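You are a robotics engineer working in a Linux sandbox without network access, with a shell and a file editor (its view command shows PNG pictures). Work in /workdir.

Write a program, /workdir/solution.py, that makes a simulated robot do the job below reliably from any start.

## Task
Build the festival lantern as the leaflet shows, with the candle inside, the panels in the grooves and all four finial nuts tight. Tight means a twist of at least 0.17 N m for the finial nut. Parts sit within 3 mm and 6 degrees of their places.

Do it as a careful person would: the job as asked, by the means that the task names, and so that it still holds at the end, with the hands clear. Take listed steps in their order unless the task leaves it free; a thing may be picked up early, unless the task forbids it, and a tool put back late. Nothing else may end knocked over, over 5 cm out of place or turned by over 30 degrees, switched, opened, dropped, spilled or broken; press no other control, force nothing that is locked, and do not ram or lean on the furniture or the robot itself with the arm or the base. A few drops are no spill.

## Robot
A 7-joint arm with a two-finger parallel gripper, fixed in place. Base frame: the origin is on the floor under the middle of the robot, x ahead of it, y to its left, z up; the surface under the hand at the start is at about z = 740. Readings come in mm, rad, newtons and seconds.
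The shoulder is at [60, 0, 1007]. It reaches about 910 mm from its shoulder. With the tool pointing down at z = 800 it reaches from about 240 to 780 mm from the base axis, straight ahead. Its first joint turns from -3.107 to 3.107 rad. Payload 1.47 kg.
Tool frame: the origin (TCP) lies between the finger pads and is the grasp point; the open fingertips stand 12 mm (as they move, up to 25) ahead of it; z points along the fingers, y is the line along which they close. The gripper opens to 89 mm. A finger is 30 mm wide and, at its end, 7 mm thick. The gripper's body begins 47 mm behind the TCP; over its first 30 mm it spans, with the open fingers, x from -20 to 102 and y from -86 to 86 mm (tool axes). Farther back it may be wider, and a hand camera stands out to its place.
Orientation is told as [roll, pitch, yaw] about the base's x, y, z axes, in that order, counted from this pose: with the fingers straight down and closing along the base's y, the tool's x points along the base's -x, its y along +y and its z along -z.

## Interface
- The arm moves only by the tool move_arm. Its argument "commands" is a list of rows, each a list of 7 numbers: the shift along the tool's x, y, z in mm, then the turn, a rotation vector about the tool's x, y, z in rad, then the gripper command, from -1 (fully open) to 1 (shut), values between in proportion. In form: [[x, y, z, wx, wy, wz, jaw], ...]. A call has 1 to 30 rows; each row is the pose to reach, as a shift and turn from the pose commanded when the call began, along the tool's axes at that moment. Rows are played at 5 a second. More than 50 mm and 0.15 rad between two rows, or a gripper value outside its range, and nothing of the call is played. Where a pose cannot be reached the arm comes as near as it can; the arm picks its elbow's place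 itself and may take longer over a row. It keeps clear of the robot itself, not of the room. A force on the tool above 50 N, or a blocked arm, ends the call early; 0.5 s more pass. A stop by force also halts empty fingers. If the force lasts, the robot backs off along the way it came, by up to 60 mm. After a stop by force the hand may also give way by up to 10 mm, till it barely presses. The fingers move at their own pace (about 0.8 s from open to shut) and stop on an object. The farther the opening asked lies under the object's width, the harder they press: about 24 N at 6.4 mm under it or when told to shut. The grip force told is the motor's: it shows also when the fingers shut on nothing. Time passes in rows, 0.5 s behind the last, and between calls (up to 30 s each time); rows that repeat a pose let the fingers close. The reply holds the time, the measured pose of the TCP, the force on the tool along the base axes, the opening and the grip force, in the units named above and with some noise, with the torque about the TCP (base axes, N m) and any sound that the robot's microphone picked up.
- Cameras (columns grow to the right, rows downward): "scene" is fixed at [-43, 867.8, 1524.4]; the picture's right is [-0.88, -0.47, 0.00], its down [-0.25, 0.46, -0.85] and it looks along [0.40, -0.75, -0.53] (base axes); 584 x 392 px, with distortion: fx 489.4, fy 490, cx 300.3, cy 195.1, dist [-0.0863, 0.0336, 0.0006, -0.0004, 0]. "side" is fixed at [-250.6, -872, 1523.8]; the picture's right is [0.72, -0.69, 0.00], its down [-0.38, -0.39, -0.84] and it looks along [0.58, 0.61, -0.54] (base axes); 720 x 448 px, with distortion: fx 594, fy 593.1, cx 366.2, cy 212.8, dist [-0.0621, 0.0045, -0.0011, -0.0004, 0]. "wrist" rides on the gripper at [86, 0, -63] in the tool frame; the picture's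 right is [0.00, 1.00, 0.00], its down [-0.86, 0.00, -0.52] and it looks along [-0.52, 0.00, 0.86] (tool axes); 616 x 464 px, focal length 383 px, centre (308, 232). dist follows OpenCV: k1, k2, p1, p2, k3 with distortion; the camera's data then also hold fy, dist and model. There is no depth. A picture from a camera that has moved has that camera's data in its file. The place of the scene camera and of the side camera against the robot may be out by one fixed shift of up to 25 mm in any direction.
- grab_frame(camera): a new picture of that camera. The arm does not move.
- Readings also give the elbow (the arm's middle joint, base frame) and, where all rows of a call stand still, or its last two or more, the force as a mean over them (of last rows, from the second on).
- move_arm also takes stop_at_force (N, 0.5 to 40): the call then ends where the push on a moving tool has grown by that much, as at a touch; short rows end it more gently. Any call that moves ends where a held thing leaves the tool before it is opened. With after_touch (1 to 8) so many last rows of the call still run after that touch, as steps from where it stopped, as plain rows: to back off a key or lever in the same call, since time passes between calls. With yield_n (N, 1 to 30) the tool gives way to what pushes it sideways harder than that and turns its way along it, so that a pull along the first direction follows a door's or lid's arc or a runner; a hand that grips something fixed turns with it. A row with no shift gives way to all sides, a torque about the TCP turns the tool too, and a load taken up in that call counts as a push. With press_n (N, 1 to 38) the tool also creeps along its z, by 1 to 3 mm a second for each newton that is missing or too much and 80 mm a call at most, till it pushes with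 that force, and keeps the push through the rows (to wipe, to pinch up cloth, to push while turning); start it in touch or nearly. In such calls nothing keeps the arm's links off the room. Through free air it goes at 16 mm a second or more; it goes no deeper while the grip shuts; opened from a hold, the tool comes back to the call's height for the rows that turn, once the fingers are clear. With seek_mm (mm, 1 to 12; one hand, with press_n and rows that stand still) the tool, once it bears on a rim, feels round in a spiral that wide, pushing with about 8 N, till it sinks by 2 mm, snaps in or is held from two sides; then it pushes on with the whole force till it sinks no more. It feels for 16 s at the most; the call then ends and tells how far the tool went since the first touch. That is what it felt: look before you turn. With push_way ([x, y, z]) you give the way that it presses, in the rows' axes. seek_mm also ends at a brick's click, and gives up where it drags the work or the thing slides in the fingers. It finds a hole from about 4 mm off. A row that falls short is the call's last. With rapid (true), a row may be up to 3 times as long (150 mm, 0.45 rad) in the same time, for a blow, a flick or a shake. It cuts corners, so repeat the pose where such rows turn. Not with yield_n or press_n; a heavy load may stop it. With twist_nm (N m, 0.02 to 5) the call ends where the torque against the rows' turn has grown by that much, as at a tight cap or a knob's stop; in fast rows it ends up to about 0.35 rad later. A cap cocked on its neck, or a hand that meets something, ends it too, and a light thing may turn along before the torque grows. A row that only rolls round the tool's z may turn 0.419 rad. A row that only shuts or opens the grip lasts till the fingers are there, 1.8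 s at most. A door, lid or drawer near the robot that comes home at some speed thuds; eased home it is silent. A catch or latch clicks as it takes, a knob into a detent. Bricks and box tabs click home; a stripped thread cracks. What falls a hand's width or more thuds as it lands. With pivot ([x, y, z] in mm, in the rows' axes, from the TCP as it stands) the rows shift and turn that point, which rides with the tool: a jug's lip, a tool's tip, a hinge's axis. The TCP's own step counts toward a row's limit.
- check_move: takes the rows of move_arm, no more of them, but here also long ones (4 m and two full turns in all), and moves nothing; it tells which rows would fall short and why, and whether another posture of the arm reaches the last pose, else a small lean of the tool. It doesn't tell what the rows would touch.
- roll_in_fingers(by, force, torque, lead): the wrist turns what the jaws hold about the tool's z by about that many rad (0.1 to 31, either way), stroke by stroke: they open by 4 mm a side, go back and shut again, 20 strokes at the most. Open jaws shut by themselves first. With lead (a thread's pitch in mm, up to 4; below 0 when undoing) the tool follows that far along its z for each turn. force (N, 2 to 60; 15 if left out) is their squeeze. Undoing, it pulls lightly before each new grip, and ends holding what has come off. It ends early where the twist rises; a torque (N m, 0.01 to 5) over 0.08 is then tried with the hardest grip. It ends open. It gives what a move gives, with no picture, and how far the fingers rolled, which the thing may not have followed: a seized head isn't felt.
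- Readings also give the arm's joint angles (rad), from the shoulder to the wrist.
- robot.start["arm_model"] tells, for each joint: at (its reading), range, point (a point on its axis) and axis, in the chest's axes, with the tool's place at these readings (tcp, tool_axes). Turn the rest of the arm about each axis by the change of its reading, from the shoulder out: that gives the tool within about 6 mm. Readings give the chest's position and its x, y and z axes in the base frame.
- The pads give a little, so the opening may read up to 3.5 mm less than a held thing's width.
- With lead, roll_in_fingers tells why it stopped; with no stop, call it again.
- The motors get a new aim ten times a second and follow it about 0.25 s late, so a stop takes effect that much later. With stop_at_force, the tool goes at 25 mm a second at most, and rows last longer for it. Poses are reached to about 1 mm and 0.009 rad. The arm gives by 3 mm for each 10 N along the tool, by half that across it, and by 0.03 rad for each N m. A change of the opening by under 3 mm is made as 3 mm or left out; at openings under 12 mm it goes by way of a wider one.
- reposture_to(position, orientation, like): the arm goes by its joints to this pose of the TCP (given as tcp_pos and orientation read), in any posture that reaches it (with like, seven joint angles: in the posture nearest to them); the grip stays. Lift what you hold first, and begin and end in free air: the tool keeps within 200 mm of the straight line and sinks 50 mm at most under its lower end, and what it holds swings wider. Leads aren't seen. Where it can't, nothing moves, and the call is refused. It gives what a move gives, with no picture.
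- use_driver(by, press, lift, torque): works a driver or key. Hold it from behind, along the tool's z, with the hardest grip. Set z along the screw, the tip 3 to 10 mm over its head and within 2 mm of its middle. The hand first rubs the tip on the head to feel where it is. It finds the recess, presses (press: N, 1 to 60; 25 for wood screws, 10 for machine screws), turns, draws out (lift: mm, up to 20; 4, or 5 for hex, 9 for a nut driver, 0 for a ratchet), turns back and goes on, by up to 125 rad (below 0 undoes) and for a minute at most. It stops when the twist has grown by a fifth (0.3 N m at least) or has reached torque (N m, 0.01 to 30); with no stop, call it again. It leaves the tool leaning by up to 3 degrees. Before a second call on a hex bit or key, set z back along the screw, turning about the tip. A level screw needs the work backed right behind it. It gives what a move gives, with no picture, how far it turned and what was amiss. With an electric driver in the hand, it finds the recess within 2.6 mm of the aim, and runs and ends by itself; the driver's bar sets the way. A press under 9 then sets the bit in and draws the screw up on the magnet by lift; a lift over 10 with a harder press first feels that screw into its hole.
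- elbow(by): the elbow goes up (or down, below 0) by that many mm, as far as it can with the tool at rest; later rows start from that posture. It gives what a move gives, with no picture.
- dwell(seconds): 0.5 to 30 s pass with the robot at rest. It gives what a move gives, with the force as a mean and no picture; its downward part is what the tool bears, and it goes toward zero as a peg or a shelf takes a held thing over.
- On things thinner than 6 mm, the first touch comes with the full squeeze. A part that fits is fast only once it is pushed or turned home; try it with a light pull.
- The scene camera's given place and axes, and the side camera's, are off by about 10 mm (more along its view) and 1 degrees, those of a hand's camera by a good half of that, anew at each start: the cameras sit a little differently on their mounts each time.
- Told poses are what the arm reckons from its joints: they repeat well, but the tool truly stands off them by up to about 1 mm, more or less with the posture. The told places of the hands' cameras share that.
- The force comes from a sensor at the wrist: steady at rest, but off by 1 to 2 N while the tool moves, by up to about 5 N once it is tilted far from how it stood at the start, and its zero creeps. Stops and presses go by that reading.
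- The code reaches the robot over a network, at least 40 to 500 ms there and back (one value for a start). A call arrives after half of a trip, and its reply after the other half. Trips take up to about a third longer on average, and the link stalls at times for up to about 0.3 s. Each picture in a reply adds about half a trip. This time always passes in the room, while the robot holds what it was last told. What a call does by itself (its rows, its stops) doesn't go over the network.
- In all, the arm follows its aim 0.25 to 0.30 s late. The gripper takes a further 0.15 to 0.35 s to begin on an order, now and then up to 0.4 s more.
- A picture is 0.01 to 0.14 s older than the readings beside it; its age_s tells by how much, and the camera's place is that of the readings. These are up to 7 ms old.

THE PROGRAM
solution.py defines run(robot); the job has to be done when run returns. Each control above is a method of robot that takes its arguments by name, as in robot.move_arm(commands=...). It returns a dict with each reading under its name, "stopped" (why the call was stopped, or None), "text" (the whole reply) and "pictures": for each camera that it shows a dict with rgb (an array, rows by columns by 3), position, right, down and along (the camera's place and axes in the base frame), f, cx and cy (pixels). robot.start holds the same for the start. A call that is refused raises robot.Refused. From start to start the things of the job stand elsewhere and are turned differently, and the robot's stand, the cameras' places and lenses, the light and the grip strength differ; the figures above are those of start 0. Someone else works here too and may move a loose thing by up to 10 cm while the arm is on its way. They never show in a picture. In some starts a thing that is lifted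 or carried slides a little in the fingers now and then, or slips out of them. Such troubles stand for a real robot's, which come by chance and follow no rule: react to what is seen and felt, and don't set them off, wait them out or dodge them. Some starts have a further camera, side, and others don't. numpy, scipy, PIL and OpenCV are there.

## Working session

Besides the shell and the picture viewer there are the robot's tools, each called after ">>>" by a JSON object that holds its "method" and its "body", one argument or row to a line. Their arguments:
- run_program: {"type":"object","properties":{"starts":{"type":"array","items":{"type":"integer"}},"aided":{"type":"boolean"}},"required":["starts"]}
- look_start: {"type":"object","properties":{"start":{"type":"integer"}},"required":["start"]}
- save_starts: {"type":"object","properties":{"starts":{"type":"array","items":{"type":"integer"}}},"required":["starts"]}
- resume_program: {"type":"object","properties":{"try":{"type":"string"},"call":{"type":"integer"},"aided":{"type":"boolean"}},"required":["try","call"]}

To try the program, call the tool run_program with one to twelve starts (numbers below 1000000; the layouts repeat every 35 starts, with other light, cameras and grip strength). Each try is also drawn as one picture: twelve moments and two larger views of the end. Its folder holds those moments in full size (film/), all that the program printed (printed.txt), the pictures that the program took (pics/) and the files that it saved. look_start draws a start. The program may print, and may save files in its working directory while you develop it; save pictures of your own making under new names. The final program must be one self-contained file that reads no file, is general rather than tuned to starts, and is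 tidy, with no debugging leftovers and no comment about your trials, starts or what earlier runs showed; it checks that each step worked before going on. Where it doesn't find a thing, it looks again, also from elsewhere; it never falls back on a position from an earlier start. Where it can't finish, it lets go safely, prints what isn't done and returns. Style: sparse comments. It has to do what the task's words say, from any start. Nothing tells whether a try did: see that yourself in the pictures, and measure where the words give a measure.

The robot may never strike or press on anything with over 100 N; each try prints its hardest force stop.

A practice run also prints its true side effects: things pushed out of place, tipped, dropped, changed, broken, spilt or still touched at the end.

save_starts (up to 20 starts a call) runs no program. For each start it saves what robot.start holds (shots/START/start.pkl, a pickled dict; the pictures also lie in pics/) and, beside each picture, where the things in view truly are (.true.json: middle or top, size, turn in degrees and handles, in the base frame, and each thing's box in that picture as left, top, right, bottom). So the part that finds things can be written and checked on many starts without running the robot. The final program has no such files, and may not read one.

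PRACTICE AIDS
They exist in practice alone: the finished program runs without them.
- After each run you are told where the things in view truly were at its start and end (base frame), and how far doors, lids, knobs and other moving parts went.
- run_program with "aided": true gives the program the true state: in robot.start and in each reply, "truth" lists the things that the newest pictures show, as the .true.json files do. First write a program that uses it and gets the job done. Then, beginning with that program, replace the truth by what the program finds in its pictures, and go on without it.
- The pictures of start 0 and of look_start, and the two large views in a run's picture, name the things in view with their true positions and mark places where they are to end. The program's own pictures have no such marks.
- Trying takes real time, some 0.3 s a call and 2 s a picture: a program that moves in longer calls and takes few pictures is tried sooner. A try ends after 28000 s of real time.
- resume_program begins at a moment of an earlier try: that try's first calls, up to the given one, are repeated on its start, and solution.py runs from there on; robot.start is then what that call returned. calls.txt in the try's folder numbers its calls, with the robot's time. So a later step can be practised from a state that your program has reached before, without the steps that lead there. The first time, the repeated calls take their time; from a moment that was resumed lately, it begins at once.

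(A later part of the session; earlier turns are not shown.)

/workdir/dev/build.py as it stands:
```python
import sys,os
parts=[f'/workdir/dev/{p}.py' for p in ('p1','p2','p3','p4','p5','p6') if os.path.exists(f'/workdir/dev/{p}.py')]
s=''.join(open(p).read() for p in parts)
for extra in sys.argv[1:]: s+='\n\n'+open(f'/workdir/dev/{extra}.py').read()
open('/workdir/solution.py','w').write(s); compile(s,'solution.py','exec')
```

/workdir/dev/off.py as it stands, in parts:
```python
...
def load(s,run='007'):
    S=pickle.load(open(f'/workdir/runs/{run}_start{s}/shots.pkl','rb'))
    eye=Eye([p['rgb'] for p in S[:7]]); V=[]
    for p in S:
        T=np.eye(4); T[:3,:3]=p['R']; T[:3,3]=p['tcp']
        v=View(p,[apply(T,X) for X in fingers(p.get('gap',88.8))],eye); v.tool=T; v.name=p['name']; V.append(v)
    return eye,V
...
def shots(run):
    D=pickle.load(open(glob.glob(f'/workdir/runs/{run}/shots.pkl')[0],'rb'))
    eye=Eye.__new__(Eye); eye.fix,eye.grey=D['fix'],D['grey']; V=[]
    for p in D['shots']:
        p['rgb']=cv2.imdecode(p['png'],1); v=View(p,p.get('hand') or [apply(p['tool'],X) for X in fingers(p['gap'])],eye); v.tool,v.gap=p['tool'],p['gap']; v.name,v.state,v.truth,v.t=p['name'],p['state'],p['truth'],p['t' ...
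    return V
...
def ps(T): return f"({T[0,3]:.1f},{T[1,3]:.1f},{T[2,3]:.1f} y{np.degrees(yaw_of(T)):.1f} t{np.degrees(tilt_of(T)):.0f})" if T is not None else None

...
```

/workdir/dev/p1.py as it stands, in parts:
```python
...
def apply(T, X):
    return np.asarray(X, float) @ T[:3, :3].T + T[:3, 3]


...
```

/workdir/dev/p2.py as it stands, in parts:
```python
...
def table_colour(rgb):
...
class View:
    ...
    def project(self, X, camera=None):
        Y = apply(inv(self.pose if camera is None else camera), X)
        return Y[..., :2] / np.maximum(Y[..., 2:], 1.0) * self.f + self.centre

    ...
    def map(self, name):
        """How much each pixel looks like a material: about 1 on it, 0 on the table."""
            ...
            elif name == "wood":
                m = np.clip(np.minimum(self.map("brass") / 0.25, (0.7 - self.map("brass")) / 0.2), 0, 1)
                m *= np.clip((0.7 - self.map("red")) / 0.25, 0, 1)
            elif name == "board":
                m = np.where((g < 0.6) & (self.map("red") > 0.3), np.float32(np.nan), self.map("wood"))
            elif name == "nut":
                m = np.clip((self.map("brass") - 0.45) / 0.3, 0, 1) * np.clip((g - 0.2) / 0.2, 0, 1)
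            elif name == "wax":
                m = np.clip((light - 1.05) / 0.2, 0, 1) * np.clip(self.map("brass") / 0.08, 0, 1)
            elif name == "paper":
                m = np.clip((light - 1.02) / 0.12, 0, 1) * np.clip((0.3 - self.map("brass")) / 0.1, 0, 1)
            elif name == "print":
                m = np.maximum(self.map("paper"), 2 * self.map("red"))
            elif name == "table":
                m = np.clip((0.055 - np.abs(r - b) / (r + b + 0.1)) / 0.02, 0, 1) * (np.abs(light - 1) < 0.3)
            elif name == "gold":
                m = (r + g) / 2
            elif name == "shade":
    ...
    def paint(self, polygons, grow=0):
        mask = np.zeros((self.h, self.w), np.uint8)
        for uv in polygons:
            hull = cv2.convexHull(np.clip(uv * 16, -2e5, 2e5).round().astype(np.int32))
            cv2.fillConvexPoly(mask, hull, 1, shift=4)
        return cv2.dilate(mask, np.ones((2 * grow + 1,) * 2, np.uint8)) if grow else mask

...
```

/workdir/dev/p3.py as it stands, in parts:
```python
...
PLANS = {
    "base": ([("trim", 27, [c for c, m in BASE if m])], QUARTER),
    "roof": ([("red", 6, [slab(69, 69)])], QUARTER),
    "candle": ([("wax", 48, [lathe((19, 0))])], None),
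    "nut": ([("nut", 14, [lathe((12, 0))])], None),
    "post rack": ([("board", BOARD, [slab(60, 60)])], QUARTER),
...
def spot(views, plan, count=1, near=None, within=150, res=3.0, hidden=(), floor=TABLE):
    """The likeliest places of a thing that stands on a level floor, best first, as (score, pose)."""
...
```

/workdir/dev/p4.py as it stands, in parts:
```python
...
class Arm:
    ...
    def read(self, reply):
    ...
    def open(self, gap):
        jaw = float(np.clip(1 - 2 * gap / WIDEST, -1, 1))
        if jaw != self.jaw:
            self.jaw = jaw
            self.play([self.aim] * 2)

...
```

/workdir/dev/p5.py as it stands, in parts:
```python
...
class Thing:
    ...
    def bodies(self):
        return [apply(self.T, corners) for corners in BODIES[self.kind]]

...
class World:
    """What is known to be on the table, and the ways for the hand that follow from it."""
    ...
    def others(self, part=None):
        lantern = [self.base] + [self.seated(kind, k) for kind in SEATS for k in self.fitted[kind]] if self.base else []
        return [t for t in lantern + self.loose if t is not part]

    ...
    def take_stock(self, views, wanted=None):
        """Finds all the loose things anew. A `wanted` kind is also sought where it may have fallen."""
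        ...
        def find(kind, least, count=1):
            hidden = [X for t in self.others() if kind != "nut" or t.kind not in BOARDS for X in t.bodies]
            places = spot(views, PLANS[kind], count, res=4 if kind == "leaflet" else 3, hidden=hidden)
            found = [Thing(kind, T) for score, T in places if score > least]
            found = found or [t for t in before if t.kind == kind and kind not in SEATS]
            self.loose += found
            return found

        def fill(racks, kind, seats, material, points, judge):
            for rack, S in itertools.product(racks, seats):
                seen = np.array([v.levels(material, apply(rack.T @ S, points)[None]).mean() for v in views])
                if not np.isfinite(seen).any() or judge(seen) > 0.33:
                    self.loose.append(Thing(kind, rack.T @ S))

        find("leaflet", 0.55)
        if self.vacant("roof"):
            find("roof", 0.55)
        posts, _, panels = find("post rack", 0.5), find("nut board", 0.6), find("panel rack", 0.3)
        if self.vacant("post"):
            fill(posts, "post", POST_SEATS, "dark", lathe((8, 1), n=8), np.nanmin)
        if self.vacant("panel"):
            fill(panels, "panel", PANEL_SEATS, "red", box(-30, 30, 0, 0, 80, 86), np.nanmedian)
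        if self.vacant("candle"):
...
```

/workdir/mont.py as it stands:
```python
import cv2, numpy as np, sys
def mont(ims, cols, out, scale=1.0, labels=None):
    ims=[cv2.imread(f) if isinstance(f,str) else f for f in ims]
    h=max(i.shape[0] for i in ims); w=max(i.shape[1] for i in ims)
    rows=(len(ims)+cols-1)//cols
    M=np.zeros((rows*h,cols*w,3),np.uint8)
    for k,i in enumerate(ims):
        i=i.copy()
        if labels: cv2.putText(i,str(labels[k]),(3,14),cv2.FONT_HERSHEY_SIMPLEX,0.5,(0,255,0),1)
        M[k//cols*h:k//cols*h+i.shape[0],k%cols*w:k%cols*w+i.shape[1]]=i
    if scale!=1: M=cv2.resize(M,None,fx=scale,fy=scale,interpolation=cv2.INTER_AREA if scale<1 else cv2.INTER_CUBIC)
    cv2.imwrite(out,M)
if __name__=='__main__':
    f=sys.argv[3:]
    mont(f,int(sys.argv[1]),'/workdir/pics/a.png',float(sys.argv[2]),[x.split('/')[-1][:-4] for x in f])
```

```bash
cd /workdir; cat dev/off.py; cat > /tmp/a.py <<'E'
exec(open('/workdir/dev/off.py').read())
import glob
for run in sorted(glob.glob('/workdir/runs/02[6-9]_*')):
    run=run.split('/')[-1]
    try: V=shots(run)
    except Exception as e: print(run,e); continue
    V=V[:11]
    out=[]
    for k in ('candle','roof','post rack','panel rack','nut board'):
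        f=spot(V,PLANS[k],2)
        out.append(f"{k} {f[0][0]:.2f}/{f[1][0]:.2f}")
    f=spot(V,PLANS['nut'],6); out.append('nut '+' '.join(f'{s:.2f}' for s,_ in f))
    print(run,V[0].eye.grey.round(),' | '.join(out),flush=True)
E
timeout 550 python3 /tmp/a.py
```

```text
import sys, pickle, json, os
sys.path.insert(0,'/workdir'); sys.path.insert(0,'/workdir/dev')
from mont import mont
for _p in ('p1','p2','p3','p4','p5','p6'):
    if os.path.exists(f'/workdir/dev/{_p}.py'): exec(compile(open(f'/workdir/dev/{_p}.py').read(),f'/workdir/dev/{_p}.py','exec'))
np.set_printoptions(precision=2,suppress=True,linewidth=170)
DS=(1,2,3,4,6,8,13,19,23,25,33,34)
def load(s,run='007'):
    S=pickle.load(open(f'/workdir/runs/{run}_start{s}/shots.pkl','rb'))
    eye=Eye([p['rgb'] for p in S[:7]]); V=[]
    for p in S:
        T=np.eye(4); T[:3,:3]=p['R']; T[:3,3]=p['tcp']
        v=View(p,[apply(T,X) for X in fingers(p.get('gap',88.8))],eye); v.tool=T; v.name=p['name']; V.append(v)
    return eye,V
def truth(s,name):
    out=[]
    for x in json.load(open(f'/workdir/shots/{s%35}/pics/000_scene.true.json'))['things']:
        if x['name']==name: out.append(flat(x['centre'][0],x['centre'][1],x['foot_top_z'][0],np.radians(x['yaw'])))
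    return out
def overlay(v,shape,T,hidden=(),scale=3,reach=2.5,pad=15,im=None):
    X,N,F,W=edge_points(v,shape,T,hidden,reach)
    uv=v.project(apply(T,X)); allp=v.project(apply(T,np.vstack([c for c,m in shape if m])))
    x0,y0=np.maximum(allp.min(0)-pad,0).astype(int); x1,y1=np.minimum(allp.max(0)+pad,[v.w,v.h]).astype(int)
    im=cv2.resize((v.rgb if im is None else im)[y0:y1,x0:x1,::-1],None,fx=scale,fy=scale,interpolation=cv2.INTER_CUBIC)
    e=misfit(v,T,(X,N,F,W))
    for u,w,r in zip(uv,W,e):
        cv2.circle(im,tuple(((u-[x0,y0]+.5)*scale*16-8).astype(int)),12,(0,255,0) if w>0.3 and abs(r)<1.2 else (255,0,255),-1,cv2.LINE_AA,4)
    return im
CAL=pickle.load(open('/workdir/dev/cal.pkl','rb')); ALL=pickle.load(open('/workdir/dev/all.pkl','rb'))
def tru(s,name):
    out=[]
    for x in ALL[s%35]:
        T=flat(x['centre'][0],x['centre'][1],x['foot_top_z'][0],np.radians(x['yaw']))
        if x['name']==name and all(apart(T,o)>6 for o in out): out.append(T)
    return out
import glob
def shots(run):
    D=pickle.load(open(glob.glob(f'/workdir/runs/{run}/shots.pkl')[0],'rb'))
    eye=Eye.__new__(Eye); eye.fix,eye.grey=D['fix'],D['grey']; V=[]
    for p in D['shots']:
        p['rgb']=cv2.imdecode(p['png'],1); v=View(p,p.get('hand') or [apply(p['tool'],X) for X in fingers(p['gap'])],eye); v.tool,v.gap=p['tool'],p['gap']; v.name,v.state,v.truth,v.t=p['name'],p['state'],p['truth'],p['t']; V.append(v)
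    return V
def world_at(v,s=0):
    W=World(Chain(pickle.load(open(f'/workdir/shots/{s%35}/start.pkl','rb')))); S=v.state
    W.base=Thing('base',S['base']); W.fitted={k:list(x) for k,x in S['fitted'].items()}; W.loose=[Thing(*t) for t in S['loose']]
    W.ground=S['ground'] if S.get('ground') is not None else ConvexHull(W.cloud()[:,:2]).equations
    W.spots=S.get('spots')
    return W
def ps(T): return f"({T[0,3]:.1f},{T[1,3]:.1f},{T[2,3]:.1f} y{np.degrees(yaw_of(T)):.1f} t{np.degrees(tilt_of(T)):.0f})" if T is not None else None

DEBUG=int(os.environ.get('D',0))
026_start15 list index out of range
026_start16 list index out of range
027_start68 [123. 135. 143.] candle 0.70/0.30 | roof 0.86/0.30 | post rack 0.71/0.52 | panel rack 0.46/0.43 | nut board 0.80/0.53 | nut 0.68 0.63 0.61 0.58 0.13 0.13
027_start9 [129. 137. 146.] candle 0.74/0.33 | roof 0.81/0.46 | post rack 0.76/0.50 | panel rack 0.50/0.46 | nut board 0.79/0.49 | nut 0.72 0.67 0.65 0.62 0.37 0.31
028_start36 [142. 147. 155.] candle 0.71/0.34 | roof 0.86/0.42 | post rack 0.69/0.45 | panel rack 0.49/0.45 | nut board 0.80/0.50 | nut 0.69 0.68 0.66 0.63 0.30 0.29
028_start37 [137. 151. 164.] candle 0.73/0.35 | roof 0.86/0.31 | post rack 0.71/0.47 | panel rack 0.51/0.44 | nut board 0.81/0.50 | nut 0.69 0.64 0.62 0.62 0.12 0.11
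028_start41 [137. 144. 154.] candle 0.69/0.28 | roof 0.81/0.34 | post rack 0.76/0.45 | panel rack 0.47/0.46 | nut board 0.79/0.48 | nut 0.70 0.69 0.67 0.62 0.14 0.12
028_start43 [158. 160. 163.] candle 0.75/0.32 | roof 0.80/0.31 | post rack 0.69/0.45 | panel rack 0.45/0.43 | nut board 0.81/0.50 | nut 0.68 0.67 0.66 0.64 0.24 0.15
028_start46 [149. 166. 176.] candle 0.73/0.34 | roof 0.86/0.34 | post rack 0.69/0.46 | panel rack 0.45/0.44 | nut board 0.79/0.48 | nut 0.72 0.70 0.67 0.67 0.37 0.25
028_start48 [128. 138. 149.] candle 0.70/0.35 | roof 0.85/0.32 | post rack 0.69/0.48 | panel rack 0.46/0.43 | nut board 0.79/0.49 | nut 0.65 0.65 0.64 0.59 0.13 0.13
029_start45 [196. 207. 212.] candle 0.38/0.30 | roof 0.77/0.27 | post rack 0.69/0.52 | panel rack 0.53/0.47 | nut board 0.77/0.48 | nut 0.66 0.63 0.61 0.40 0.40 0.12
029_start54 [153. 163. 173.] candle 0.70/0.32 | roof 0.83/0.30 | post rack 0.67/0.47 | panel rack 0.47/0.42 | nut board 0.78/0.45 | nut 0.71 0.67 0.59 0.59 0.16 0.16
029_start58 [152. 162. 173.] candle 0.72/0.31 | roof 0.82/0.29 | post rack 0.73/0.53 | panel rack 0.50/0.45 | nut board 0.79/0.49 | nut 0.74 0.67 0.65 0.62 0.39 0.32
029_start60 [122. 131. 139.] candle 0.72/0.33 | roof 0.84/0.29 | post rack 0.73/0.48 | panel rack 0.46/0.40 | nut board 0.79/0.49 | nut 0.71 0.67 0.63 0.50 0.15 0.13
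029_start66 [144. 152. 160.] candle 0.78/0.29 | roof 0.85/0.34 | post rack 0.70/0.47 | panel rack 0.48/0.45 | nut board 0.79/0.49 | nut 0.67 0.64 0.62 0.60 0.18 0.17
029_start69 [155. 166. 174.] candle 0.69/0.30 | roof 0.79/0.37 | post rack 0.72/0.51 | panel rack 0.47/0.44 | nut board 0.81/0.47 | nut 0.68 0.63 0.58 0.56 0.27 0.27
```

```bash
cd /workdir; cat mont.py; cat > /tmp/b.py <<'E'
exec(open('/workdir/dev/off.py').read())
V=shots('029_start45')
ims=[]
for v in V[:7]:
    u=v.project(np.array([228,625,780.]))
    if 0<u[0]<v.w and 0<u[1]<v.h:
        ims+= [v.rgb[...,::-1], cv2.cvtColor((np.clip(v.map('wax'),0,1)*255).astype(np.uint8),8)]
cv2.imwrite('/tmp/m.png',np.vstack([np.hstack(ims[k:k+2]) for k in range(0,4,2)]))
import os
for k in sorted(map(int,os.listdir('/workdir/shots'))):
    S=pickle.load(open(f'/workdir/shots/{k}/start.pkl','rb')); c=table_colour(S['pictures']['wrist']['rgb']); print(k,None if c is None else c.astype(int),end='; ')
E
python3 /tmp/b.py
```

```text
import cv2, numpy as np, sys
def mont(ims, cols, out, scale=1.0, labels=None):
    ims=[cv2.imread(f) if isinstance(f,str) else f for f in ims]
    h=max(i.shape[0] for i in ims); w=max(i.shape[1] for i in ims)
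    rows=(len(ims)+cols-1)//cols
    M=np.zeros((rows*h,cols*w,3),np.uint8)
    for k,i in enumerate(ims):
        i=i.copy()
        if labels: cv2.putText(i,str(labels[k]),(3,14),cv2.FONT_HERSHEY_SIMPLEX,0.5,(0,255,0),1)
        M[k//cols*h:k//cols*h+i.shape[0],k%cols*w:k%cols*w+i.shape[1]]=i
    if scale!=1: M=cv2.resize(M,None,fx=scale,fy=scale,interpolation=cv2.INTER_AREA if scale<1 else cv2.INTER_CUBIC)
    cv2.imwrite(out,M)
if __name__=='__main__':
    f=sys.argv[3:]
    mont(f,int(sys.argv[1]),'/workdir/pics/a.png',float(sys.argv[2]),[x.split('/')[-1][:-4] for x in f])
0 [170 176 181]; 1 [139 161 175]; 2 [152 160 166]; 3 [145 159 173]; 4 [142 148 154]; 5 [154 163 172]; 6 [146 156 165]; 7 [147 160 169]; 8 [146 154 161]; 9 [134 141 150]; 10 [138 148 155]; 11 [146 157 168]; 12 [142 149 151]; 13 [133 139 146]; 14 [155 156 156]; 15 [163 169 173]; 16 [150 162 170]; 17 [159 171 179]; 18 [159 173 180]; 19 [157 162 168]; 20 [155 159 161]; 21 [138 146 153]; 22 [138 143 148]; 23 [138 150 159]; 24 [146 154 161]; 25 [141 148 156]; 26 [122 136 148]; 27 [150 153 155]; 28 [146 154 161]; 29 [152 162 171]; 30 [161 166 173]; 31 [131 142 155]; 32 [141 143 148]; 33 [142 158 168]; 34 [135 147 156]; 35 [159 171 180]; 36 [130 134 141]; 37 [131 142 153]; 38 [158 165 171]; 39 [150 158 165]; 
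```

View /tmp/m.png

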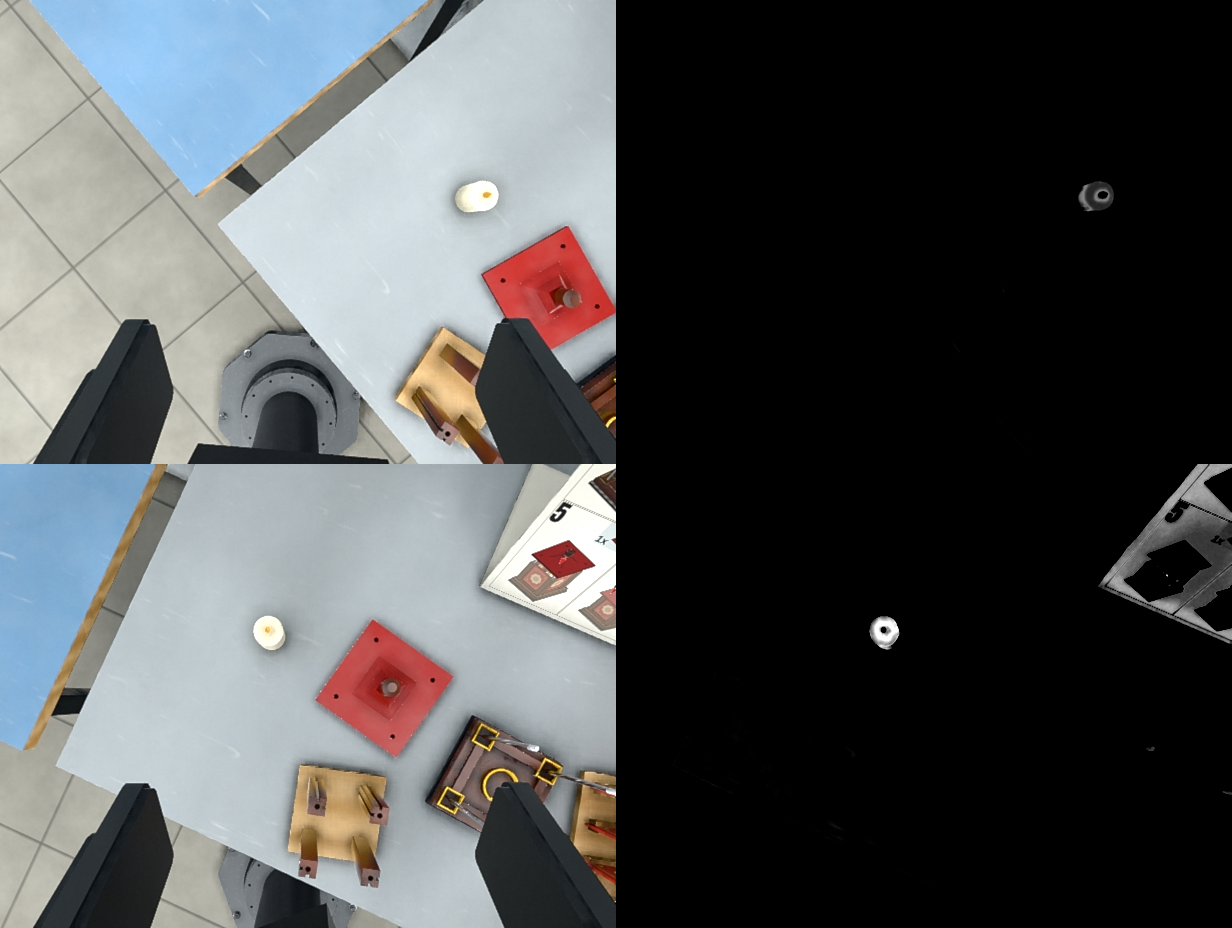

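```bash
cd /workdir; python3 - <<'E'
f='dev/p2.py'; s=open(f).read()
a='''                m = np.clip((light - 1.05) / 0.2, 0, 1) * np.clip(self.map("brass") / 0.08, 0, 1)
'''
b='''                blown_out = np.clip((np.minimum(r * self.white[0], g * self.white[1]) - 242) / 8, 0, 1) * (b > 1)
                m = np.maximum(np.clip((light - 1.05) / 0.2, 0, 1) * np.clip(self.map("brass") / 0.08, 0, 1), blown_out)
'''
assert a in s; open(f,'w').write(s.replace(a,b))
E
cat > /tmp/a.py <<'E'
exec(open('/workdir/dev/off.py').read())
import glob
for run in sorted(glob.glob('/workdir/runs/02[1-9]_*')):
    run=run.split('/')[-1]
    try: V=shots(run)
    except Exception as e: continue
    if V[0].name!='survey' or V[0].state['base'] is not None: continue
    V=V[:11]
    W=World(None); S=shots(run)[12].state; W.base=Thing('base',S['base']); W.take_stock(V)
    hid=[X for t in W.others() if t.kind not in('candle','nut') for X in t.bodies]
    f=spot(V,PLANS['candle'],2,hidden=hid)
    import collections
    print(run,V[0].eye.grey.round(),f"{f[0][0]:.2f}/{f[1][0]:.2f}",f"leaflet {spot(V,PLANS['leaflet'],res=4)[0][0]:.2f}",len(W.loose),flush=True)
E
timeout 570 python3 /tmp/a.py
```

```text
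022_start0 [162. 169. 174.] 0.72/0.13 leaflet 0.72 18
022_start9 [128. 137. 146.] 0.73/0.33 leaflet 0.51 17
024_start0 [160. 167. 173.] 0.72/0.13 leaflet 0.72 18
024_start6 [140. 150. 158.] 0.74/0.15 leaflet 0.83 18
027_start68 [123. 135. 143.] 0.70/0.12 leaflet 0.78 18
027_start9 [129. 137. 146.] 0.73/0.33 leaflet 0.51 17
028_start36 [142. 147. 155.] 0.72/0.34 leaflet 0.62 18
028_start37 [137. 151. 164.] 0.73/0.11 leaflet 0.69 18
028_start41 [137. 144. 154.] 0.70/0.13 leaflet 0.83 18
028_start43 [158. 160. 163.] 0.75/0.18 leaflet 0.85 18
028_start46 [149. 166. 176.] 0.73/0.30 leaflet 0.75 18
028_start48 [128. 138. 149.] 0.70/0.13 leaflet 0.74 18
029_start45 [196. 207. 212.] 0.74/0.12 leaflet 0.78 18
029_start54 [153. 163. 173.] 0.70/0.16 leaflet 0.68 18
029_start58 [152. 162. 173.] 0.72/0.34 leaflet 0.69 18
029_start60 [122. 131. 139.] 0.72/0.16 leaflet 0.73 18
029_start66 [144. 152. 160.] 0.78/0.33 leaflet 0.64 18
029_start69 [155. 166. 174.] 0.73/0.38 leaflet 0.74 18
```

```bash
cd /workdir; cat > /tmp/a.py <<'E'
exec(open('/workdir/dev/off.py').read())
import glob
for run in ('027_start9','028_start36','029_start66','029_start45','029_start54','028_start37'):
    A=shots(run); V=A[:11]; s=int(run.split('start')[1])
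    S=A[12].state; hid=Thing('base',S['base']).bodies
    f=spot(V,PLANS['leaflet'],12,res=4,hidden=hid)
    t=[x for x in ALL[s%35] if x['name']=='leaflet'][0]
    print(run,t['centre'],t['yaw'],[k for k,_,_ in S['loose']].count('leaflet'))
    for sc,T in f[:4]: print('    ',round(sc,2),ps(T),apply(T,(0,80,133)))
E
timeout 570 python3 /tmp/a.py
```

```text
Traceback (most recent call last):
  File "/tmp/a.py", line 7, in <module>
    t=[x for x in ALL[s%35] if x['name']=='leaflet'][0]
      ~~~~~~~~~~~~~~~~~~~~~~~~~~~~~~~~~~~~~~~~~~~~~~^^^
IndexError: list index out of range
```

```bash
cd /workdir; sed -i "s/t=\[x for x in ALL\[s%35\] if x\['name'\]=='leaflet'\]\[0\]/t=([x for v in A for x in (v.truth or []) if x['name']=='leaflet']+[dict(centre=0,yaw=0)])[0]/" /tmp/a.py; timeout 570 python3 /tmp/a.py
```

```text
027_start9 0 0 1
     0.51 (738.0,504.0,740.0 y-46.0 t0) [795.57 559.55 873.  ]
     0.45 (682.0,560.0,740.0 y-46.0 t0) [739.57 615.55 873.  ]
     0.41 (734.0,692.0,740.0 y137.5 t0) [679.96 633.01 873.  ]
     0.41 (606.0,636.0,740.0 y-43.7 t0) [661.3  693.81 873.  ]
028_start36 [823.0, 572.0, 873.0] -46.0 1
     0.62 (754.0,500.0,740.0 y-46.0 t0) [811.57 555.55 873.  ]
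     0.46 (650.0,760.0,740.0 y-105.6 t0) [727.05 738.48 873.  ]
     0.46 (814.0,624.0,740.0 y137.5 t0) [759.96 565.01 873.  ]
     0.45 (1014.0,580.0,740.0 y-91.9 t0) [1093.96  577.41  873.  ]
029_start66 [894.0, 505.0, 873.0] -44.0 0
     0.64 (826.0,432.0,740.0 y-43.7 t0) [881.3  489.81 873.  ]
     0.47 (762.0,748.0,740.0 y-117.1 t0) [833.24 711.6  873.  ]
     0.46 (882.0,372.0,740.0 y-46.0 t0) [939.57 427.55 873.  ]
     0.45 (998.0,408.0,740.0 y-105.6 t0) [1075.05  386.48  873.  ]
029_start45 [741.0, 515.0, 873.0] -43.0 1
     0.78 (674.0,444.0,740.0 y-43.7 t0) [729.3  501.81 873.  ]
     0.47 (814.0,520.0,740.0 y126.1 t0) [749.32 472.92 873.  ]
     0.47 (734.0,388.0,740.0 y-43.7 t0) [789.3  445.81 873.  ]
     0.44 (762.0,488.0,740.0 y107.7 t0) [685.79 463.66 873.  ]
029_start54 [720.0, 630.0, 873.0] -41.0 1
     0.68 (654.0,556.0,740.0 y-41.4 t0) [706.94 615.98 873.  ]
     0.43 (714.0,504.0,740.0 y-41.4 t0) [766.94 563.98 873.  ]
     0.4 (578.0,624.0,740.0 y-39.1 t0) [628.5  686.05 873.  ]
     0.39 (530.0,568.0,740.0 y22.9 t0) [498.85 641.68 873.  ]
028_start37 0 0 1
     0.69 (718.0,472.0,740.0 y-30.0 t0) [757.97 541.3  873.  ]
     0.46 (750.0,524.0,740.0 y137.5 t0) [695.96 465.01 873.  ]
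     0.38 (786.0,432.0,740.0 y-30.0 t0) [825.97 501.3  873.  ]
     0.35 (630.0,520.0,740.0 y-27.7 t0) [667.17 590.84 873.  ]
```

```bash
cd /workdir; for r in runs/02[6-9]_*; do echo $r $(grep -c survey $r/log.txt) $(grep survey $r/log.txt | grep -o "survey [0-9]*\|leaflet([-0-9,]*)" | tr '\n' ' '); done
```

```text
runs/026_start15 10 survey 11 leaflet(706,548) survey 63 leaflet(706,548) survey 83 leaflet(710,544) survey 107 leaflet(706,544) survey 125 leaflet(710,544) survey 139 leaflet(706,544) survey 160 leaflet(710,544) survey 171 leaflet(706,548) survey 182 leaflet(710,544) survey 193 leaflet(706,548)
runs/026_start16 6 survey 11 leaflet(514,568) survey 33 leaflet(514,564) survey 64 leaflet(514,564) survey 95 leaflet(514,564) survey 119 leaflet(514,564) survey 144 leaflet(514,568)
runs/027_start68 2 survey 11 leaflet(634,596) survey 30 leaflet(634,596)
runs/027_start9 2 survey 11 leaflet(682,560) survey 67 leaflet(682,560)
runs/028_start36 2 survey 11 leaflet(750,504) survey 82 leaflet(750,504)
runs/028_start37 1 survey 11 leaflet(718,472)
runs/028_start41 4 survey 11 leaflet(546,540) survey 70 leaflet(546,540) survey 84 leaflet(546,540) survey 106 leaflet(546,540)
runs/028_start43 2 survey 11 leaflet(738,32) survey 77 leaflet(738,32)
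runs/028_start46 1 survey 11 leaflet(682,496)
runs/028_start48 1 survey 11 leaflet(730,412)
runs/029_start45 2 survey 11 leaflet(674,444) survey 22 leaflet(674,444)
runs/029_start54 1 survey 11 leaflet(654,556)
runs/029_start58 1 survey 11 leaflet(634,480)
runs/029_start60 1 survey 11 leaflet(638,552)
runs/029_start66 2 survey 11 survey 74 leaflet(826,432)
runs/029_start69 1 survey 11 leaflet(630,540)
```

```bash
cd /workdir; cat > /tmp/a.py <<'E'
exec(open('/workdir/dev/off.py').read())
ims=[]
for run in ('027_start9','029_start66'):
    A=shots(run); S=A[12].state; hid=Thing('base',S['base']).bodies
    fs=[spot(V,PLANS['leaflet'],3,res=4,hidden=hid) for V in (A[:7],A[:11])]
    for f in fs: print(run,[(round(sc,2),ps(T)) for sc,T in f])
    for v in A[:11]:
        im=v.rgb[...,::-1].copy(); n=0
        for f,c in zip(fs,((0,255,0),(255,0,255))):
            X=Thing('leaflet',f[0][1]).bodies[0]
            m=v.paint([v.project(X)]); n+=m.sum()
            cv2.drawContours(im,cv2.findContours(m,0,1)[0],-1,c,2)
        if (v.map('paper')>.5).mean()>0.01: ims.append(im)
mont(ims,4,'/tmp/m.png',0.55)
E
timeout 570 python3 /tmp/a.py
```

```text
027_start9 [(np.float64(0.72), '(682.0,560.0,740.0 y-46.0 t0)'), (np.float64(0.45), '(606.0,636.0,740.0 y-43.7 t0)'), (np.float64(0.43), '(738.0,504.0,740.0 y-46.0 t0)')]
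027_start9 [(np.float64(0.51), '(738.0,504.0,740.0 y-46.0 t0)'), (np.float64(0.45), '(682.0,560.0,740.0 y-46.0 t0)'), (np.float64(0.41), '(734.0,692.0,740.0 y137.5 t0)')]
029_start66 [(np.float64(0.48), '(826.0,432.0,740.0 y-43.7 t0)'), (np.float64(0.38), '(690.0,-112.0,740.0 y-46.0 t0)'), (np.float64(0.36), '(782.0,476.0,740.0 y-43.7 t0)')]
029_start66 [(np.float64(0.64), '(826.0,432.0,740.0 y-43.7 t0)'), (np.float64(0.47), '(762.0,748.0,740.0 y-117.1 t0)'), (np.float64(0.46), '(882.0,372.0,740.0 y-46.0 t0)')]
```

View /tmp/m.png

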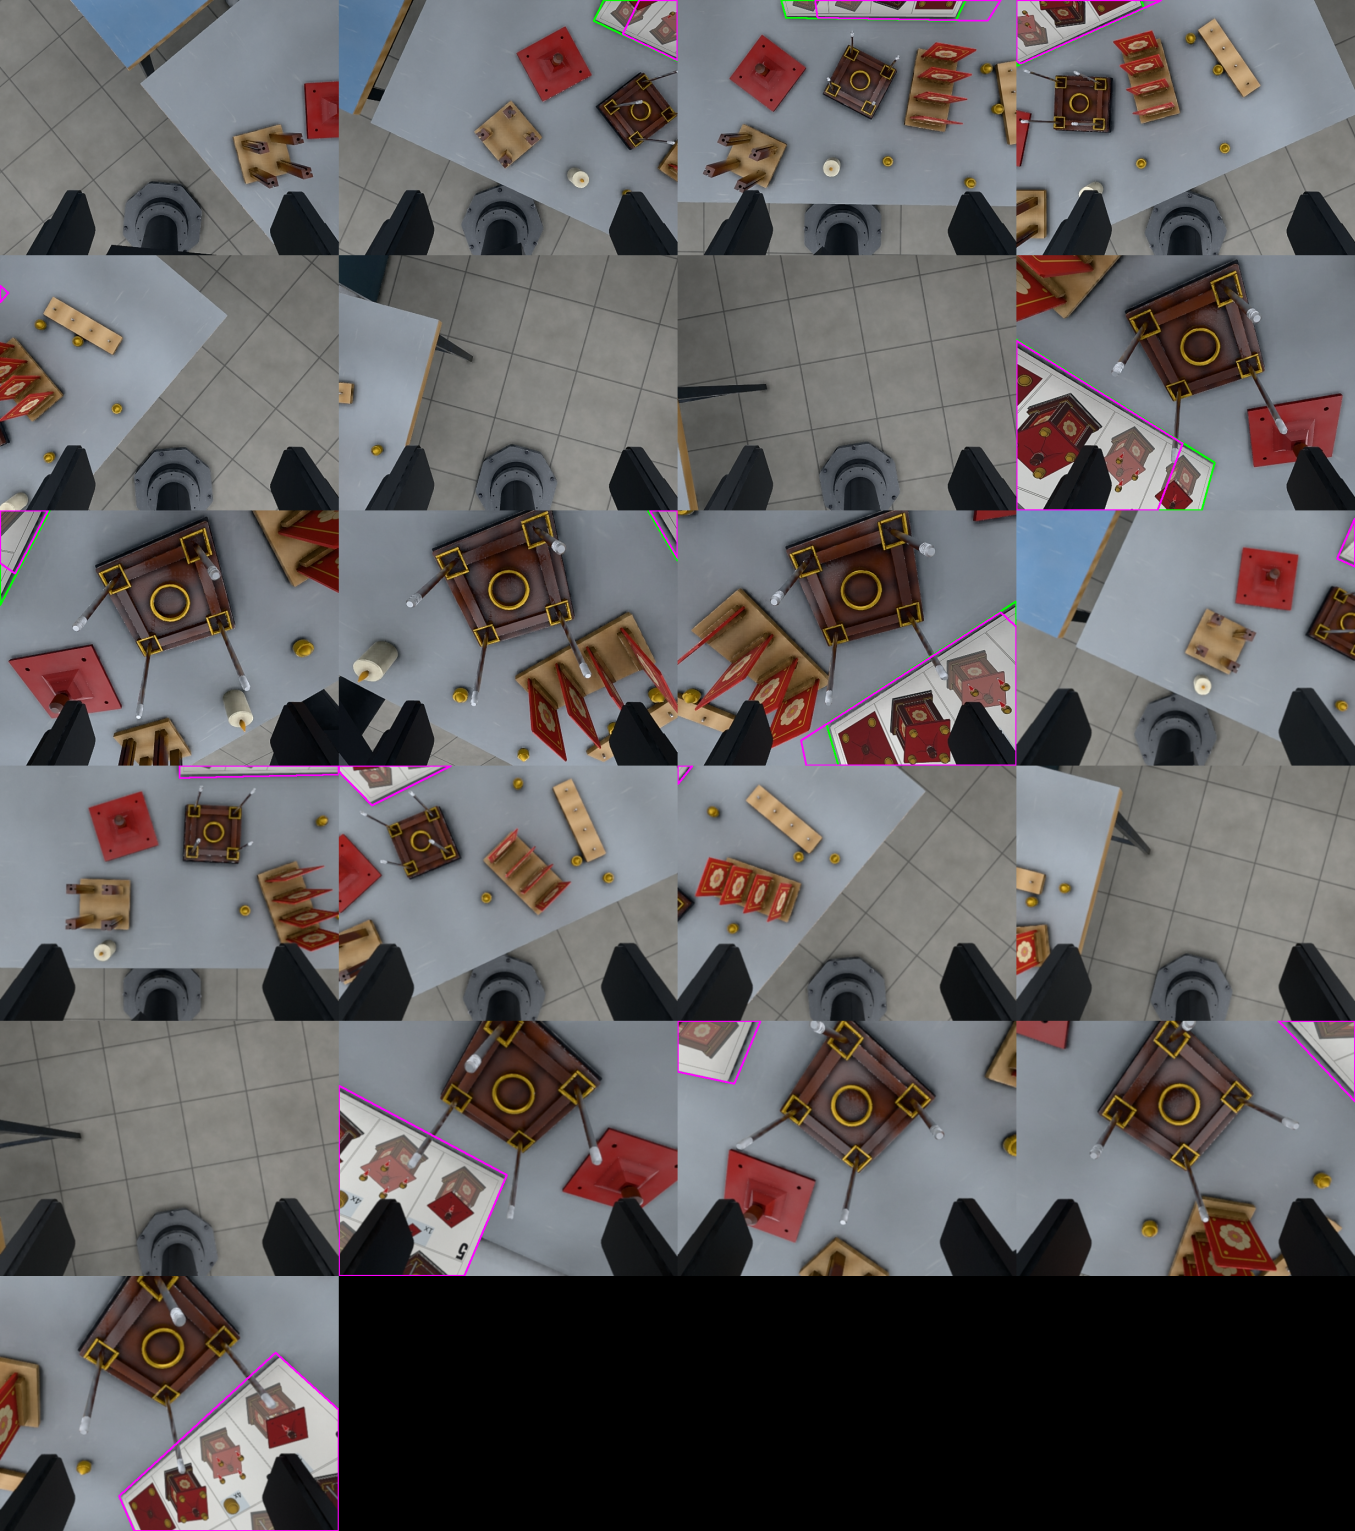

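```bash
cd /workdir; python3 - <<'E'
f='dev/p5.py'; s=open(f).read()
a='find("leaflet", 0.55)'
assert a in s; open(f,'w').write(s.replace(a,'find("leaflet", 0.4 if self.ground is None else 0.55)'))
E
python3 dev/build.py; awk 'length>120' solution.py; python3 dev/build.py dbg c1
```

```text
(no output)
```

>>> {"method": "run_program", "body": {
  "starts": [52,53,55,56,57,59],
  "aided": true
}}

```text
start 52: the program ran to its end; ended at 693 s after 355 calls; force stops 0; side effects: none; picture: runs/030_start52/film.png
truly, at the start (base frame, mm): lantern base middle [561.0, 18.0, 810.0], turned 157.0 degrees; electric candle middle [417.0, 103.0, 774.0], turned 165.0 degrees; lantern roof middle [615.0, 298.0, 767.0], turned -86.0 degrees; grooved post middle [405.0, 348.0, 802.0], turned -61.0 degrees; grooved post middle [438.0, 287.0, 802.0], turned 29.0 degrees; grooved post middle [343.0, 314.0, 802.0], turned 119.0 degrees; grooved post middle [377.0, 253.0, 802.0], turned -151.0 degrees; lantern panel middle [472.0, -237.0, 799.0], turned -101.0 degrees; lantern panel middle [521.0, -247.0, 799.0], turned -101.0 degrees; lantern panel middle [570.0, -256.0, 799.0], turned -101.0 degrees; lantern panel middle [620.0, -265.0, 799.0], turned -101.0 degrees; finial nut middle [395.0, -32.0, 752.0], turned -137.0 degrees; finial nut middle [374.0, -118.0, 752.0], turned 125.0 degrees; finial nut middle [429.0, -100.0, 752.0], turned 15.0 degrees; finial nut middle [347.0, -196.0, 752.0], turned -79.0 degrees; post holder middle [391.0, 300.0, 755.0], turned -61.0 degrees
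truly, at the end (base frame, mm): lantern base middle [561.0, 18.0, 810.0], turned 157.0 degrees; electric candle middle [562.0, 18.0, 796.0], turned 127.0 degrees; lantern roof middle [561.0, 19.0, 889.0], turned -113.0 degrees; grooved post middle [535.0, 81.0, 812.0], turned -113.0 degrees; grooved post middle [498.0, -7.0, 812.0], turned -23.0 degrees; grooved post middle [586.0, -45.0, 812.0], turned 67.0 degrees; grooved post middle [624.0, 44.0, 812.0], turned 157.0 degrees; lantern panel middle [605.0, 0.0, 814.0], turned 67.0 degrees; lantern panel middle [517.0, 37.0, 814.0], turned 67.0 degrees; lantern panel middle [580.0, 63.0, 814.0], turned -23.0 degrees; lantern panel middle [542.0, -26.0, 814.0], turned -23.0 degrees; finial nut middle [498.0, -8.0, 886.0], turned -114.0 degrees; finial nut middle [624.0, 43.0, 886.0], turned 145.0 degrees; finial nut middle [536.0, 81.0, 886.0], turned -8.0 degrees; finial nut middle [586.0, -45.0, 886.0], turned -86.0 degrees; leaflet middle [823.0, -36.0, 873.0], turned -88.0 degrees
END {'candle': 1, 'post': 4, 'panel': 4, 'roof': 1, 'nut': 4} tight 4 693s real 750s cpu 44

start 53: the program ran to its end; ended at 1003 s after 543 calls; force stops 0; side effects: none; picture: runs/030_start53/film.png
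truly, at the start (base frame, mm): lantern base middle [390.0, 427.0, 810.0], turned 141.0 degrees; electric candle middle [308.0, 213.0, 774.0], turned -118.0 degrees; lantern roof middle [198.0, 661.0, 767.0], turned -160.0 degrees; grooved post middle [98.0, 517.0, 802.0], turned -32.0 degrees; grooved post middle [157.0, 480.0, 802.0], turned 58.0 degrees; grooved post middle [61.0, 458.0, 802.0], turned 148.0 degrees; grooved post middle [121.0, 421.0, 802.0], turned -122.0 degrees; lantern panel middle [499.0, 283.0, 799.0], turned -55.0 degrees; lantern panel middle [540.0, 311.0, 799.0], turned -55.0 degrees; lantern panel middle [581.0, 340.0, 799.0], turned -55.0 degrees; lantern panel middle [622.0, 368.0, 799.0], turned -55.0 degrees; finial nut middle [385.0, 125.0, 752.0], turned -28.0 degrees; finial nut middle [741.0, 235.0, 752.0], turned 62.0 degrees; finial nut middle [540.0, 461.0, 752.0], turned -44.0 degrees; finial nut middle [660.0, 260.0, 752.0], turned -10.0 degrees; post holder middle [109.0, 469.0, 755.0], turned -32.0 degrees
truly, at the end (base frame, mm): lantern base middle [390.0, 426.0, 810.0], turned 141.0 degrees; electric candle middle [390.0, 427.0, 796.0], turned -113.0 degrees; lantern roof middle [389.0, 427.0, 889.0], turned 141.0 degrees; grooved post middle [322.0, 420.0, 812.0], turned -39.0 degrees; grooved post middle [396.0, 359.0, 812.0], turned 50.0 degrees; grooved post middle [457.0, 433.0, 812.0], turned 140.0 degrees; grooved post middle [383.0, 494.0, 812.0], turned -130.0 degrees; lantern panel middle [420.0, 463.0, 814.0], turned 141.0 degrees; lantern panel middle [359.0, 390.0, 814.0], turned 141.0 degrees; lantern panel middle [352.0, 457.0, 814.0], turned 51.0 degrees; lantern panel middle [427.0, 396.0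, 814.0], turned 51.0 degrees; finial nut middle [427.0, 134.0, 730.0], turned -119.0 degrees; finial nut middle [396.0, 359.0, 886.0], turned 142.0 degrees; finial nut middle [457.0, 433.0, 886.0], turned 112.0 degrees; finial nut middle [383.0, 494.0, 886.0], turned -20.0 degrees; panel holder middle [558.0, 325.0, 753.0], turned -56.0 degrees
Setback: the nut has left the fingers
Setback: no nut is to be seen
Setback: no nut is to be seen
Setback: no nut is to be seen
Setback: no nut is to be seen
END {'candle': 1, 'post': 4, 'panel': 4, 'roof': 1, 'nut': 3} tight 3 1003s real 1336s cpu 78

start 55: the program ran to its end; ended at 809 s after 416 calls; force stops 0; side effects: none; picture: runs/030_start55/film.png
truly, at the start (base frame, mm): lantern base middle [464.0, 428.0, 810.0], turned 141.0 degrees; electric candle middle [-38.0, 572.0, 774.0], turned -43.0 degrees; lantern roof middle [306.0, 571.0, 767.0], turned -141.0 degrees; grooved post middle [101.0, 563.0, 802.0], turned -27.0 degrees; grooved post middle [164.0, 531.0, 802.0], turned 63.0 degrees; grooved post middle [69.0, 500.0, 802.0], turned 153.0 degrees; grooved post middle [132.0, 468.0, 802.0], turned -117.0 degrees; lantern panel middle [459.0, 208.0, 799.0], turned -42.0 degrees; lantern panel middle [492.0, 245.0, 799.0], turned -42.0 degrees; lantern panel middle [525.0, 282.0, 799.0], turned -42.0 degrees; lantern panel middle [559.0, 320.0, 799.0], turned -42.0 degrees; finial nut middle [389.0, 185.0, 752.0], turned 57.0 degrees; finial nut middle [617.0, 246.0, 752.0], turned -51.0 degrees; finial nut middle [362.0, 291.0, 752.0], turned 123.0 degrees; finial nut middle [584.0, 65.0, 752.0], turned -12.0 degrees; post holder middle [117.0, 516.0, 755.0], turned -27.0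 degrees
truly, at the end (base frame, mm): lantern base middle [464.0, 428.0, 810.0], turned 141.0 degrees; electric candle middle [464.0, 428.0, 796.0], turned -110.0 degrees; lantern roof middle [464.0, 428.0, 889.0], turned -129.0 degrees; grooved post middle [397.0, 420.0, 812.0], turned -39.0 degrees; grooved post middle [471.0, 360.0, 812.0], turned 51.0 degrees; grooved post middle [532.0, 435.0, 812.0], turned 141.0 degrees; grooved post middle [458.0, 495.0, 812.0], turned -130.0 degrees; lantern panel middle [494.0, 465.0, 814.0], turned -39.0 degrees; lantern panel middle [433.0, 390.0, 814.0], turned -39.0 degrees; lantern panel middle [501.0, 397.0, 814.0], turned 51.0 degrees; lantern panel middle [427.0, 458.0, 814.0], turned 51.0 degrees; finial nut middle [532.0, 435.0, 886.0], turned 62.0 degrees; finial nut middle [471.0, 360.0, 886.0], turned 59.0 degrees; finial nut middle [457.0, 495.0, 886.0], turned -171.0 degrees; finial nut middle [397.0, 421.0, 886.0], turned 69.0 degrees; panel holder middle [505.0, 259.0, 753.0], turned -41.0 degrees
Setback: the fingers didn't get the candle
END {'candle': 1, 'post': 4, 'panel': 4, 'roof': 1, 'nut': 4} tight 4 809s real 838s cpu 54

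start 56: the program ran to its end; ended at 1041 s after 544 calls; force stops 0; side effects: none; picture: runs/030_start56/film.png
truly, at the start (base frame, mm): lantern base middle [400.0, 372.0, 810.0], turned -172.0 degrees; electric candle middle [244.0, 297.0, 774.0], turned 90.0 degrees; lantern roof middle [269.0, 601.0, 767.0], turned -125.0 degrees; grooved post middle [123.0, 493.0, 802.0], turned -12.0 degrees; grooved post middle [192.0, 479.0, 802.0], turned 78.0 degrees; grooved post middle [109.0, 425.0, 802.0], turned 168.0 degrees; grooved post middle [178.0, 410.0, 802.0], turned -102.0 degrees; lantern panel middle [456.0, 194.0, 799.0], turned -56.0 degrees; lantern panel middle [498.0, 222.0, 799.0], turned -56.0 degrees; lantern panel middle [539.0, 250.0, 799.0], turned -56.0 degrees; lantern panel middle [581.0, 278.0, 799.0], turned -56.0 degrees; finial nut middle [614.0, 370.0, 752.0], turned 61.0 degrees; finial nut middle [706.0, 286.0, 752.0], turned 102.0 degrees; finial nut middle [687.0, 238.0, 752.0], turned 160.0 degrees; finial nut middle [744.0, 255.0, 752.0], turned 45.0 degrees; post holder middle [150.0, 452.0, 755.0], turned -12.0 degrees
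truly, at the end (base frame, mm): lantern base middle [400.0, 372.0, 810.0], turned -172.0 degrees; electric candle middle [400.0, 372.0, 796.0], turned 37.0 degrees; lantern roof middle [399.0, 371.0, 889.0], turned -172.0 degrees; grooved post middle [346.0, 413.0, 812.0], turned -82.0 degrees; grooved post middle [359.0, 318.0, 812.0], turned 8.0 degrees; grooved post middle [454.0, 331.0, 812.0], turned 98.0 degrees; grooved post middle [441.0, 426.0, 812.0], turned -173.0 degrees; lantern panel middle [447.0, 378.0, 814.0], turned 98.0 degrees; lantern panel middle [393.0, 419.0, 814.0], turned 8.0 degrees; lantern panel middle [407.0, 325.0, 814.0], turned 8.0 degrees; lantern panel middle [353.0, 366.0, 814.0], turned 98.0 degrees; finial nut middle [441.0, 426.0, 886.0], turned 128.0 degrees; finial nut middle [454.0, 331.0, 886.0], turned 126.0 degrees; finial nut middle [359.0, 318.0, 886.0], turned 155.0 degrees; finial nut middle [753.0, 232.0, 730.0], turned -4.0 degrees; finial holder middle [629.0, 120.0, 750.0], turned -45.0 degrees
Setback: no panel is to be seen
Setback: the nut has left the fingers
Setback: no nut is to be seen
Setback: no nut is to be seen
Setback: no nut is to be seen
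END {'candle': 1, 'post': 4, 'panel': 4, 'roof': 1, 'nut': 3} tight 3 1041s real 1172s cpu 84

start 57: the program ran to its end; ended at 744 s after 354 calls; force stops 0; side effects: none; picture: runs/030_start57/film.png
truly, at the start (base frame, mm): lantern base middle [454.0, 345.0, 810.0], turned -9.0 degrees; electric candle middle [622.0, 252.0, 774.0], turned 26.0 degrees; lantern roof middle [416.0, 700.0, 767.0], turned 118.0 degrees; grooved post middle [233.0, 482.0, 802.0], turned -44.0 degrees; grooved post middle [283.0, 433.0, 802.0], turned 46.0 degrees; grooved post middle [184.0, 432.0, 802.0], turned 136.0 degrees; grooved post middle [234.0, 383.0, 802.0], turned -134.0 degrees; lantern panel middle [630.0, 122.0, 799.0], turned -43.0 degrees; lantern panel middle [664.0, 159.0, 799.0], turned -43.0 degrees; lantern panel middle [698.0, 196.0, 799.0], turned -43.0 degrees; lantern panel middle [732.0, 232.0, 799.0], turned -43.0 degrees; finial nut middle [575.0, 63.0, 752.0], turned -113.0 degrees; finial nut middle [717.0, -1.0, 752.0], turned 93.0 degrees; finial nut middle [859.0, 171.0, 752.0], turned 39.0 degrees; finial nut middle [619.0, 10.0, 752.0], turned 5.0 degrees; post holder middle [233.0, 433.0, 755.0], turned -44.0 degrees
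truly, at the end (base frame, mm): lantern base middle [454.0, 345.0, 810.0], turned -9.0 degrees; electric candle middle [454.0, 344.0, 796.0], turned -13.0 degrees; lantern roof middle [454.0, 345.0, 889.0], turned 81.0 degrees; grooved post middle [399.0, 304.0, 812.0], turned -10.0 degrees; grooved post middle [494.0, 290.0, 812.0], turned 81.0 degrees; grooved post middle [509.0, 385.0, 812.0], turned 171.0 degrees; grooved post middle [414.0, 400.0, 812.0], turned -99.0 degrees; lantern panel middle [462.0, 392.0, 814.0], turned -9.0 degrees; lantern panel middle [502.0, 337.0, 814.0], turned 81.0 degrees; lantern panel middle [447.0, 297.0, 814.0], turned -9.0 degrees; lantern panel middle [407.0, 352.0, 814.0], turned -99.0 degrees; finial nut middle [509.0, 384.0, 886.0], turned -75.0 degrees; finial nut middle [414.0, 399.0, 886.0], turned -127.0 degrees; finial nut middle [494.0, 290.0, 886.0], turned 60.0 degrees; finial nut middle [399.0, 305.0, 886.0], turned 24.0 degrees; panel holder middle [680.0, 177.0, 753.0], turned -43.0 degrees
END {'candle': 1, 'post': 4, 'panel': 4, 'roof': 1, 'nut': 4} tight 4 744s real 760s cpu 43

start 59: the program ran to its end; ended at 725 s after 374 calls; force stops 0; side effects: none; picture: runs/030_start59/film.png
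truly, at the start (base frame, mm): lantern base middle [592.0, -173.0, 810.0], turned -177.0 degrees; electric candle middle [351.0, -277.0, 774.0], turned 31.0 degrees; lantern roof middle [592.0, 39.0, 767.0], turned -14.0 degrees; grooved post middle [431.0, 36.0, 802.0], turned -123.0 degrees; grooved post middle [393.0, -23.0, 802.0], turned -33.0 degrees; grooved post middle [373.0, 74.0, 802.0], turned 57.0 degrees; grooved post middle [335.0, 15.0, 802.0], turned 147.0 degrees; lantern panel middle [445.0, -406.0, 799.0], turned -92.0 degrees; lantern panel middle [495.0, -408.0, 799.0], turned -92.0 degrees; lantern panel middle [545.0, -410.0, 799.0], turned -92.0 degrees; lantern panel middle [595.0, -412.0, 799.0], turned -92.0 degrees; finial nut middle [654.0, -359.0, 752.0], turned -108.0 degrees; finial nut middle [616.0, -583.0, 752.0], turned 93.0 degrees; finial nut middle [315.0, -472.0, 752.0], turned 120.0 degrees; finial nut middle [672.0, -405.0, 752.0], turned 171.0 degrees; panel holder middle [521.0, -409.0, 753.0], turned -92.0 degrees
truly, at the end (base frame, mm): lantern base middle [592.0, -172.0, 810.0], turned -177.0 degrees; electric candle middle [592.0, -172.0, 796.0], turned 80.0 degrees; lantern roof middle [592.0, -171.0, 889.0], turned 3.0 degrees; grooved post middle [541.0, -127.0, 812.0], turned -87.0 degrees; grooved post middle [547.0, -223.0, 812.0], turned 3.0 degrees; grooved post middle [643.0, -217.0, 812.0], turned 92.0 degrees; grooved post middle [637.0, -121.0, 812.0], turned -177.0 degrees; lantern panel middle [640.0, -170.0, 814.0], turned -87.0 degrees; lantern panel middle [544.0, -174.0, 814.0], turned -87.0 degrees; lantern panel middle [595.0, -220.0, 814.0], turned 3.0 degrees; lantern panel middle [589.0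, -124.0, 814.0], turned 3.0 degrees; finial nut middle [642.0, -217.0, 886.0], turned -104.0 degrees; finial nut middle [637.0, -121.0, 886.0], turned 156.0 degrees; finial nut middle [541.0, -127.0, 886.0], turned 168.0 degrees; finial nut middle [547.0, -223.0, 886.0], turned -114.0 degrees; leaflet middle [825.0, -233.0, 873.0], turned -87.0 degrees
END {'candle': 1, 'post': 4, 'panel': 4, 'roof': 1, 'nut': 4} tight 4 725s real 789s cpu 46
```

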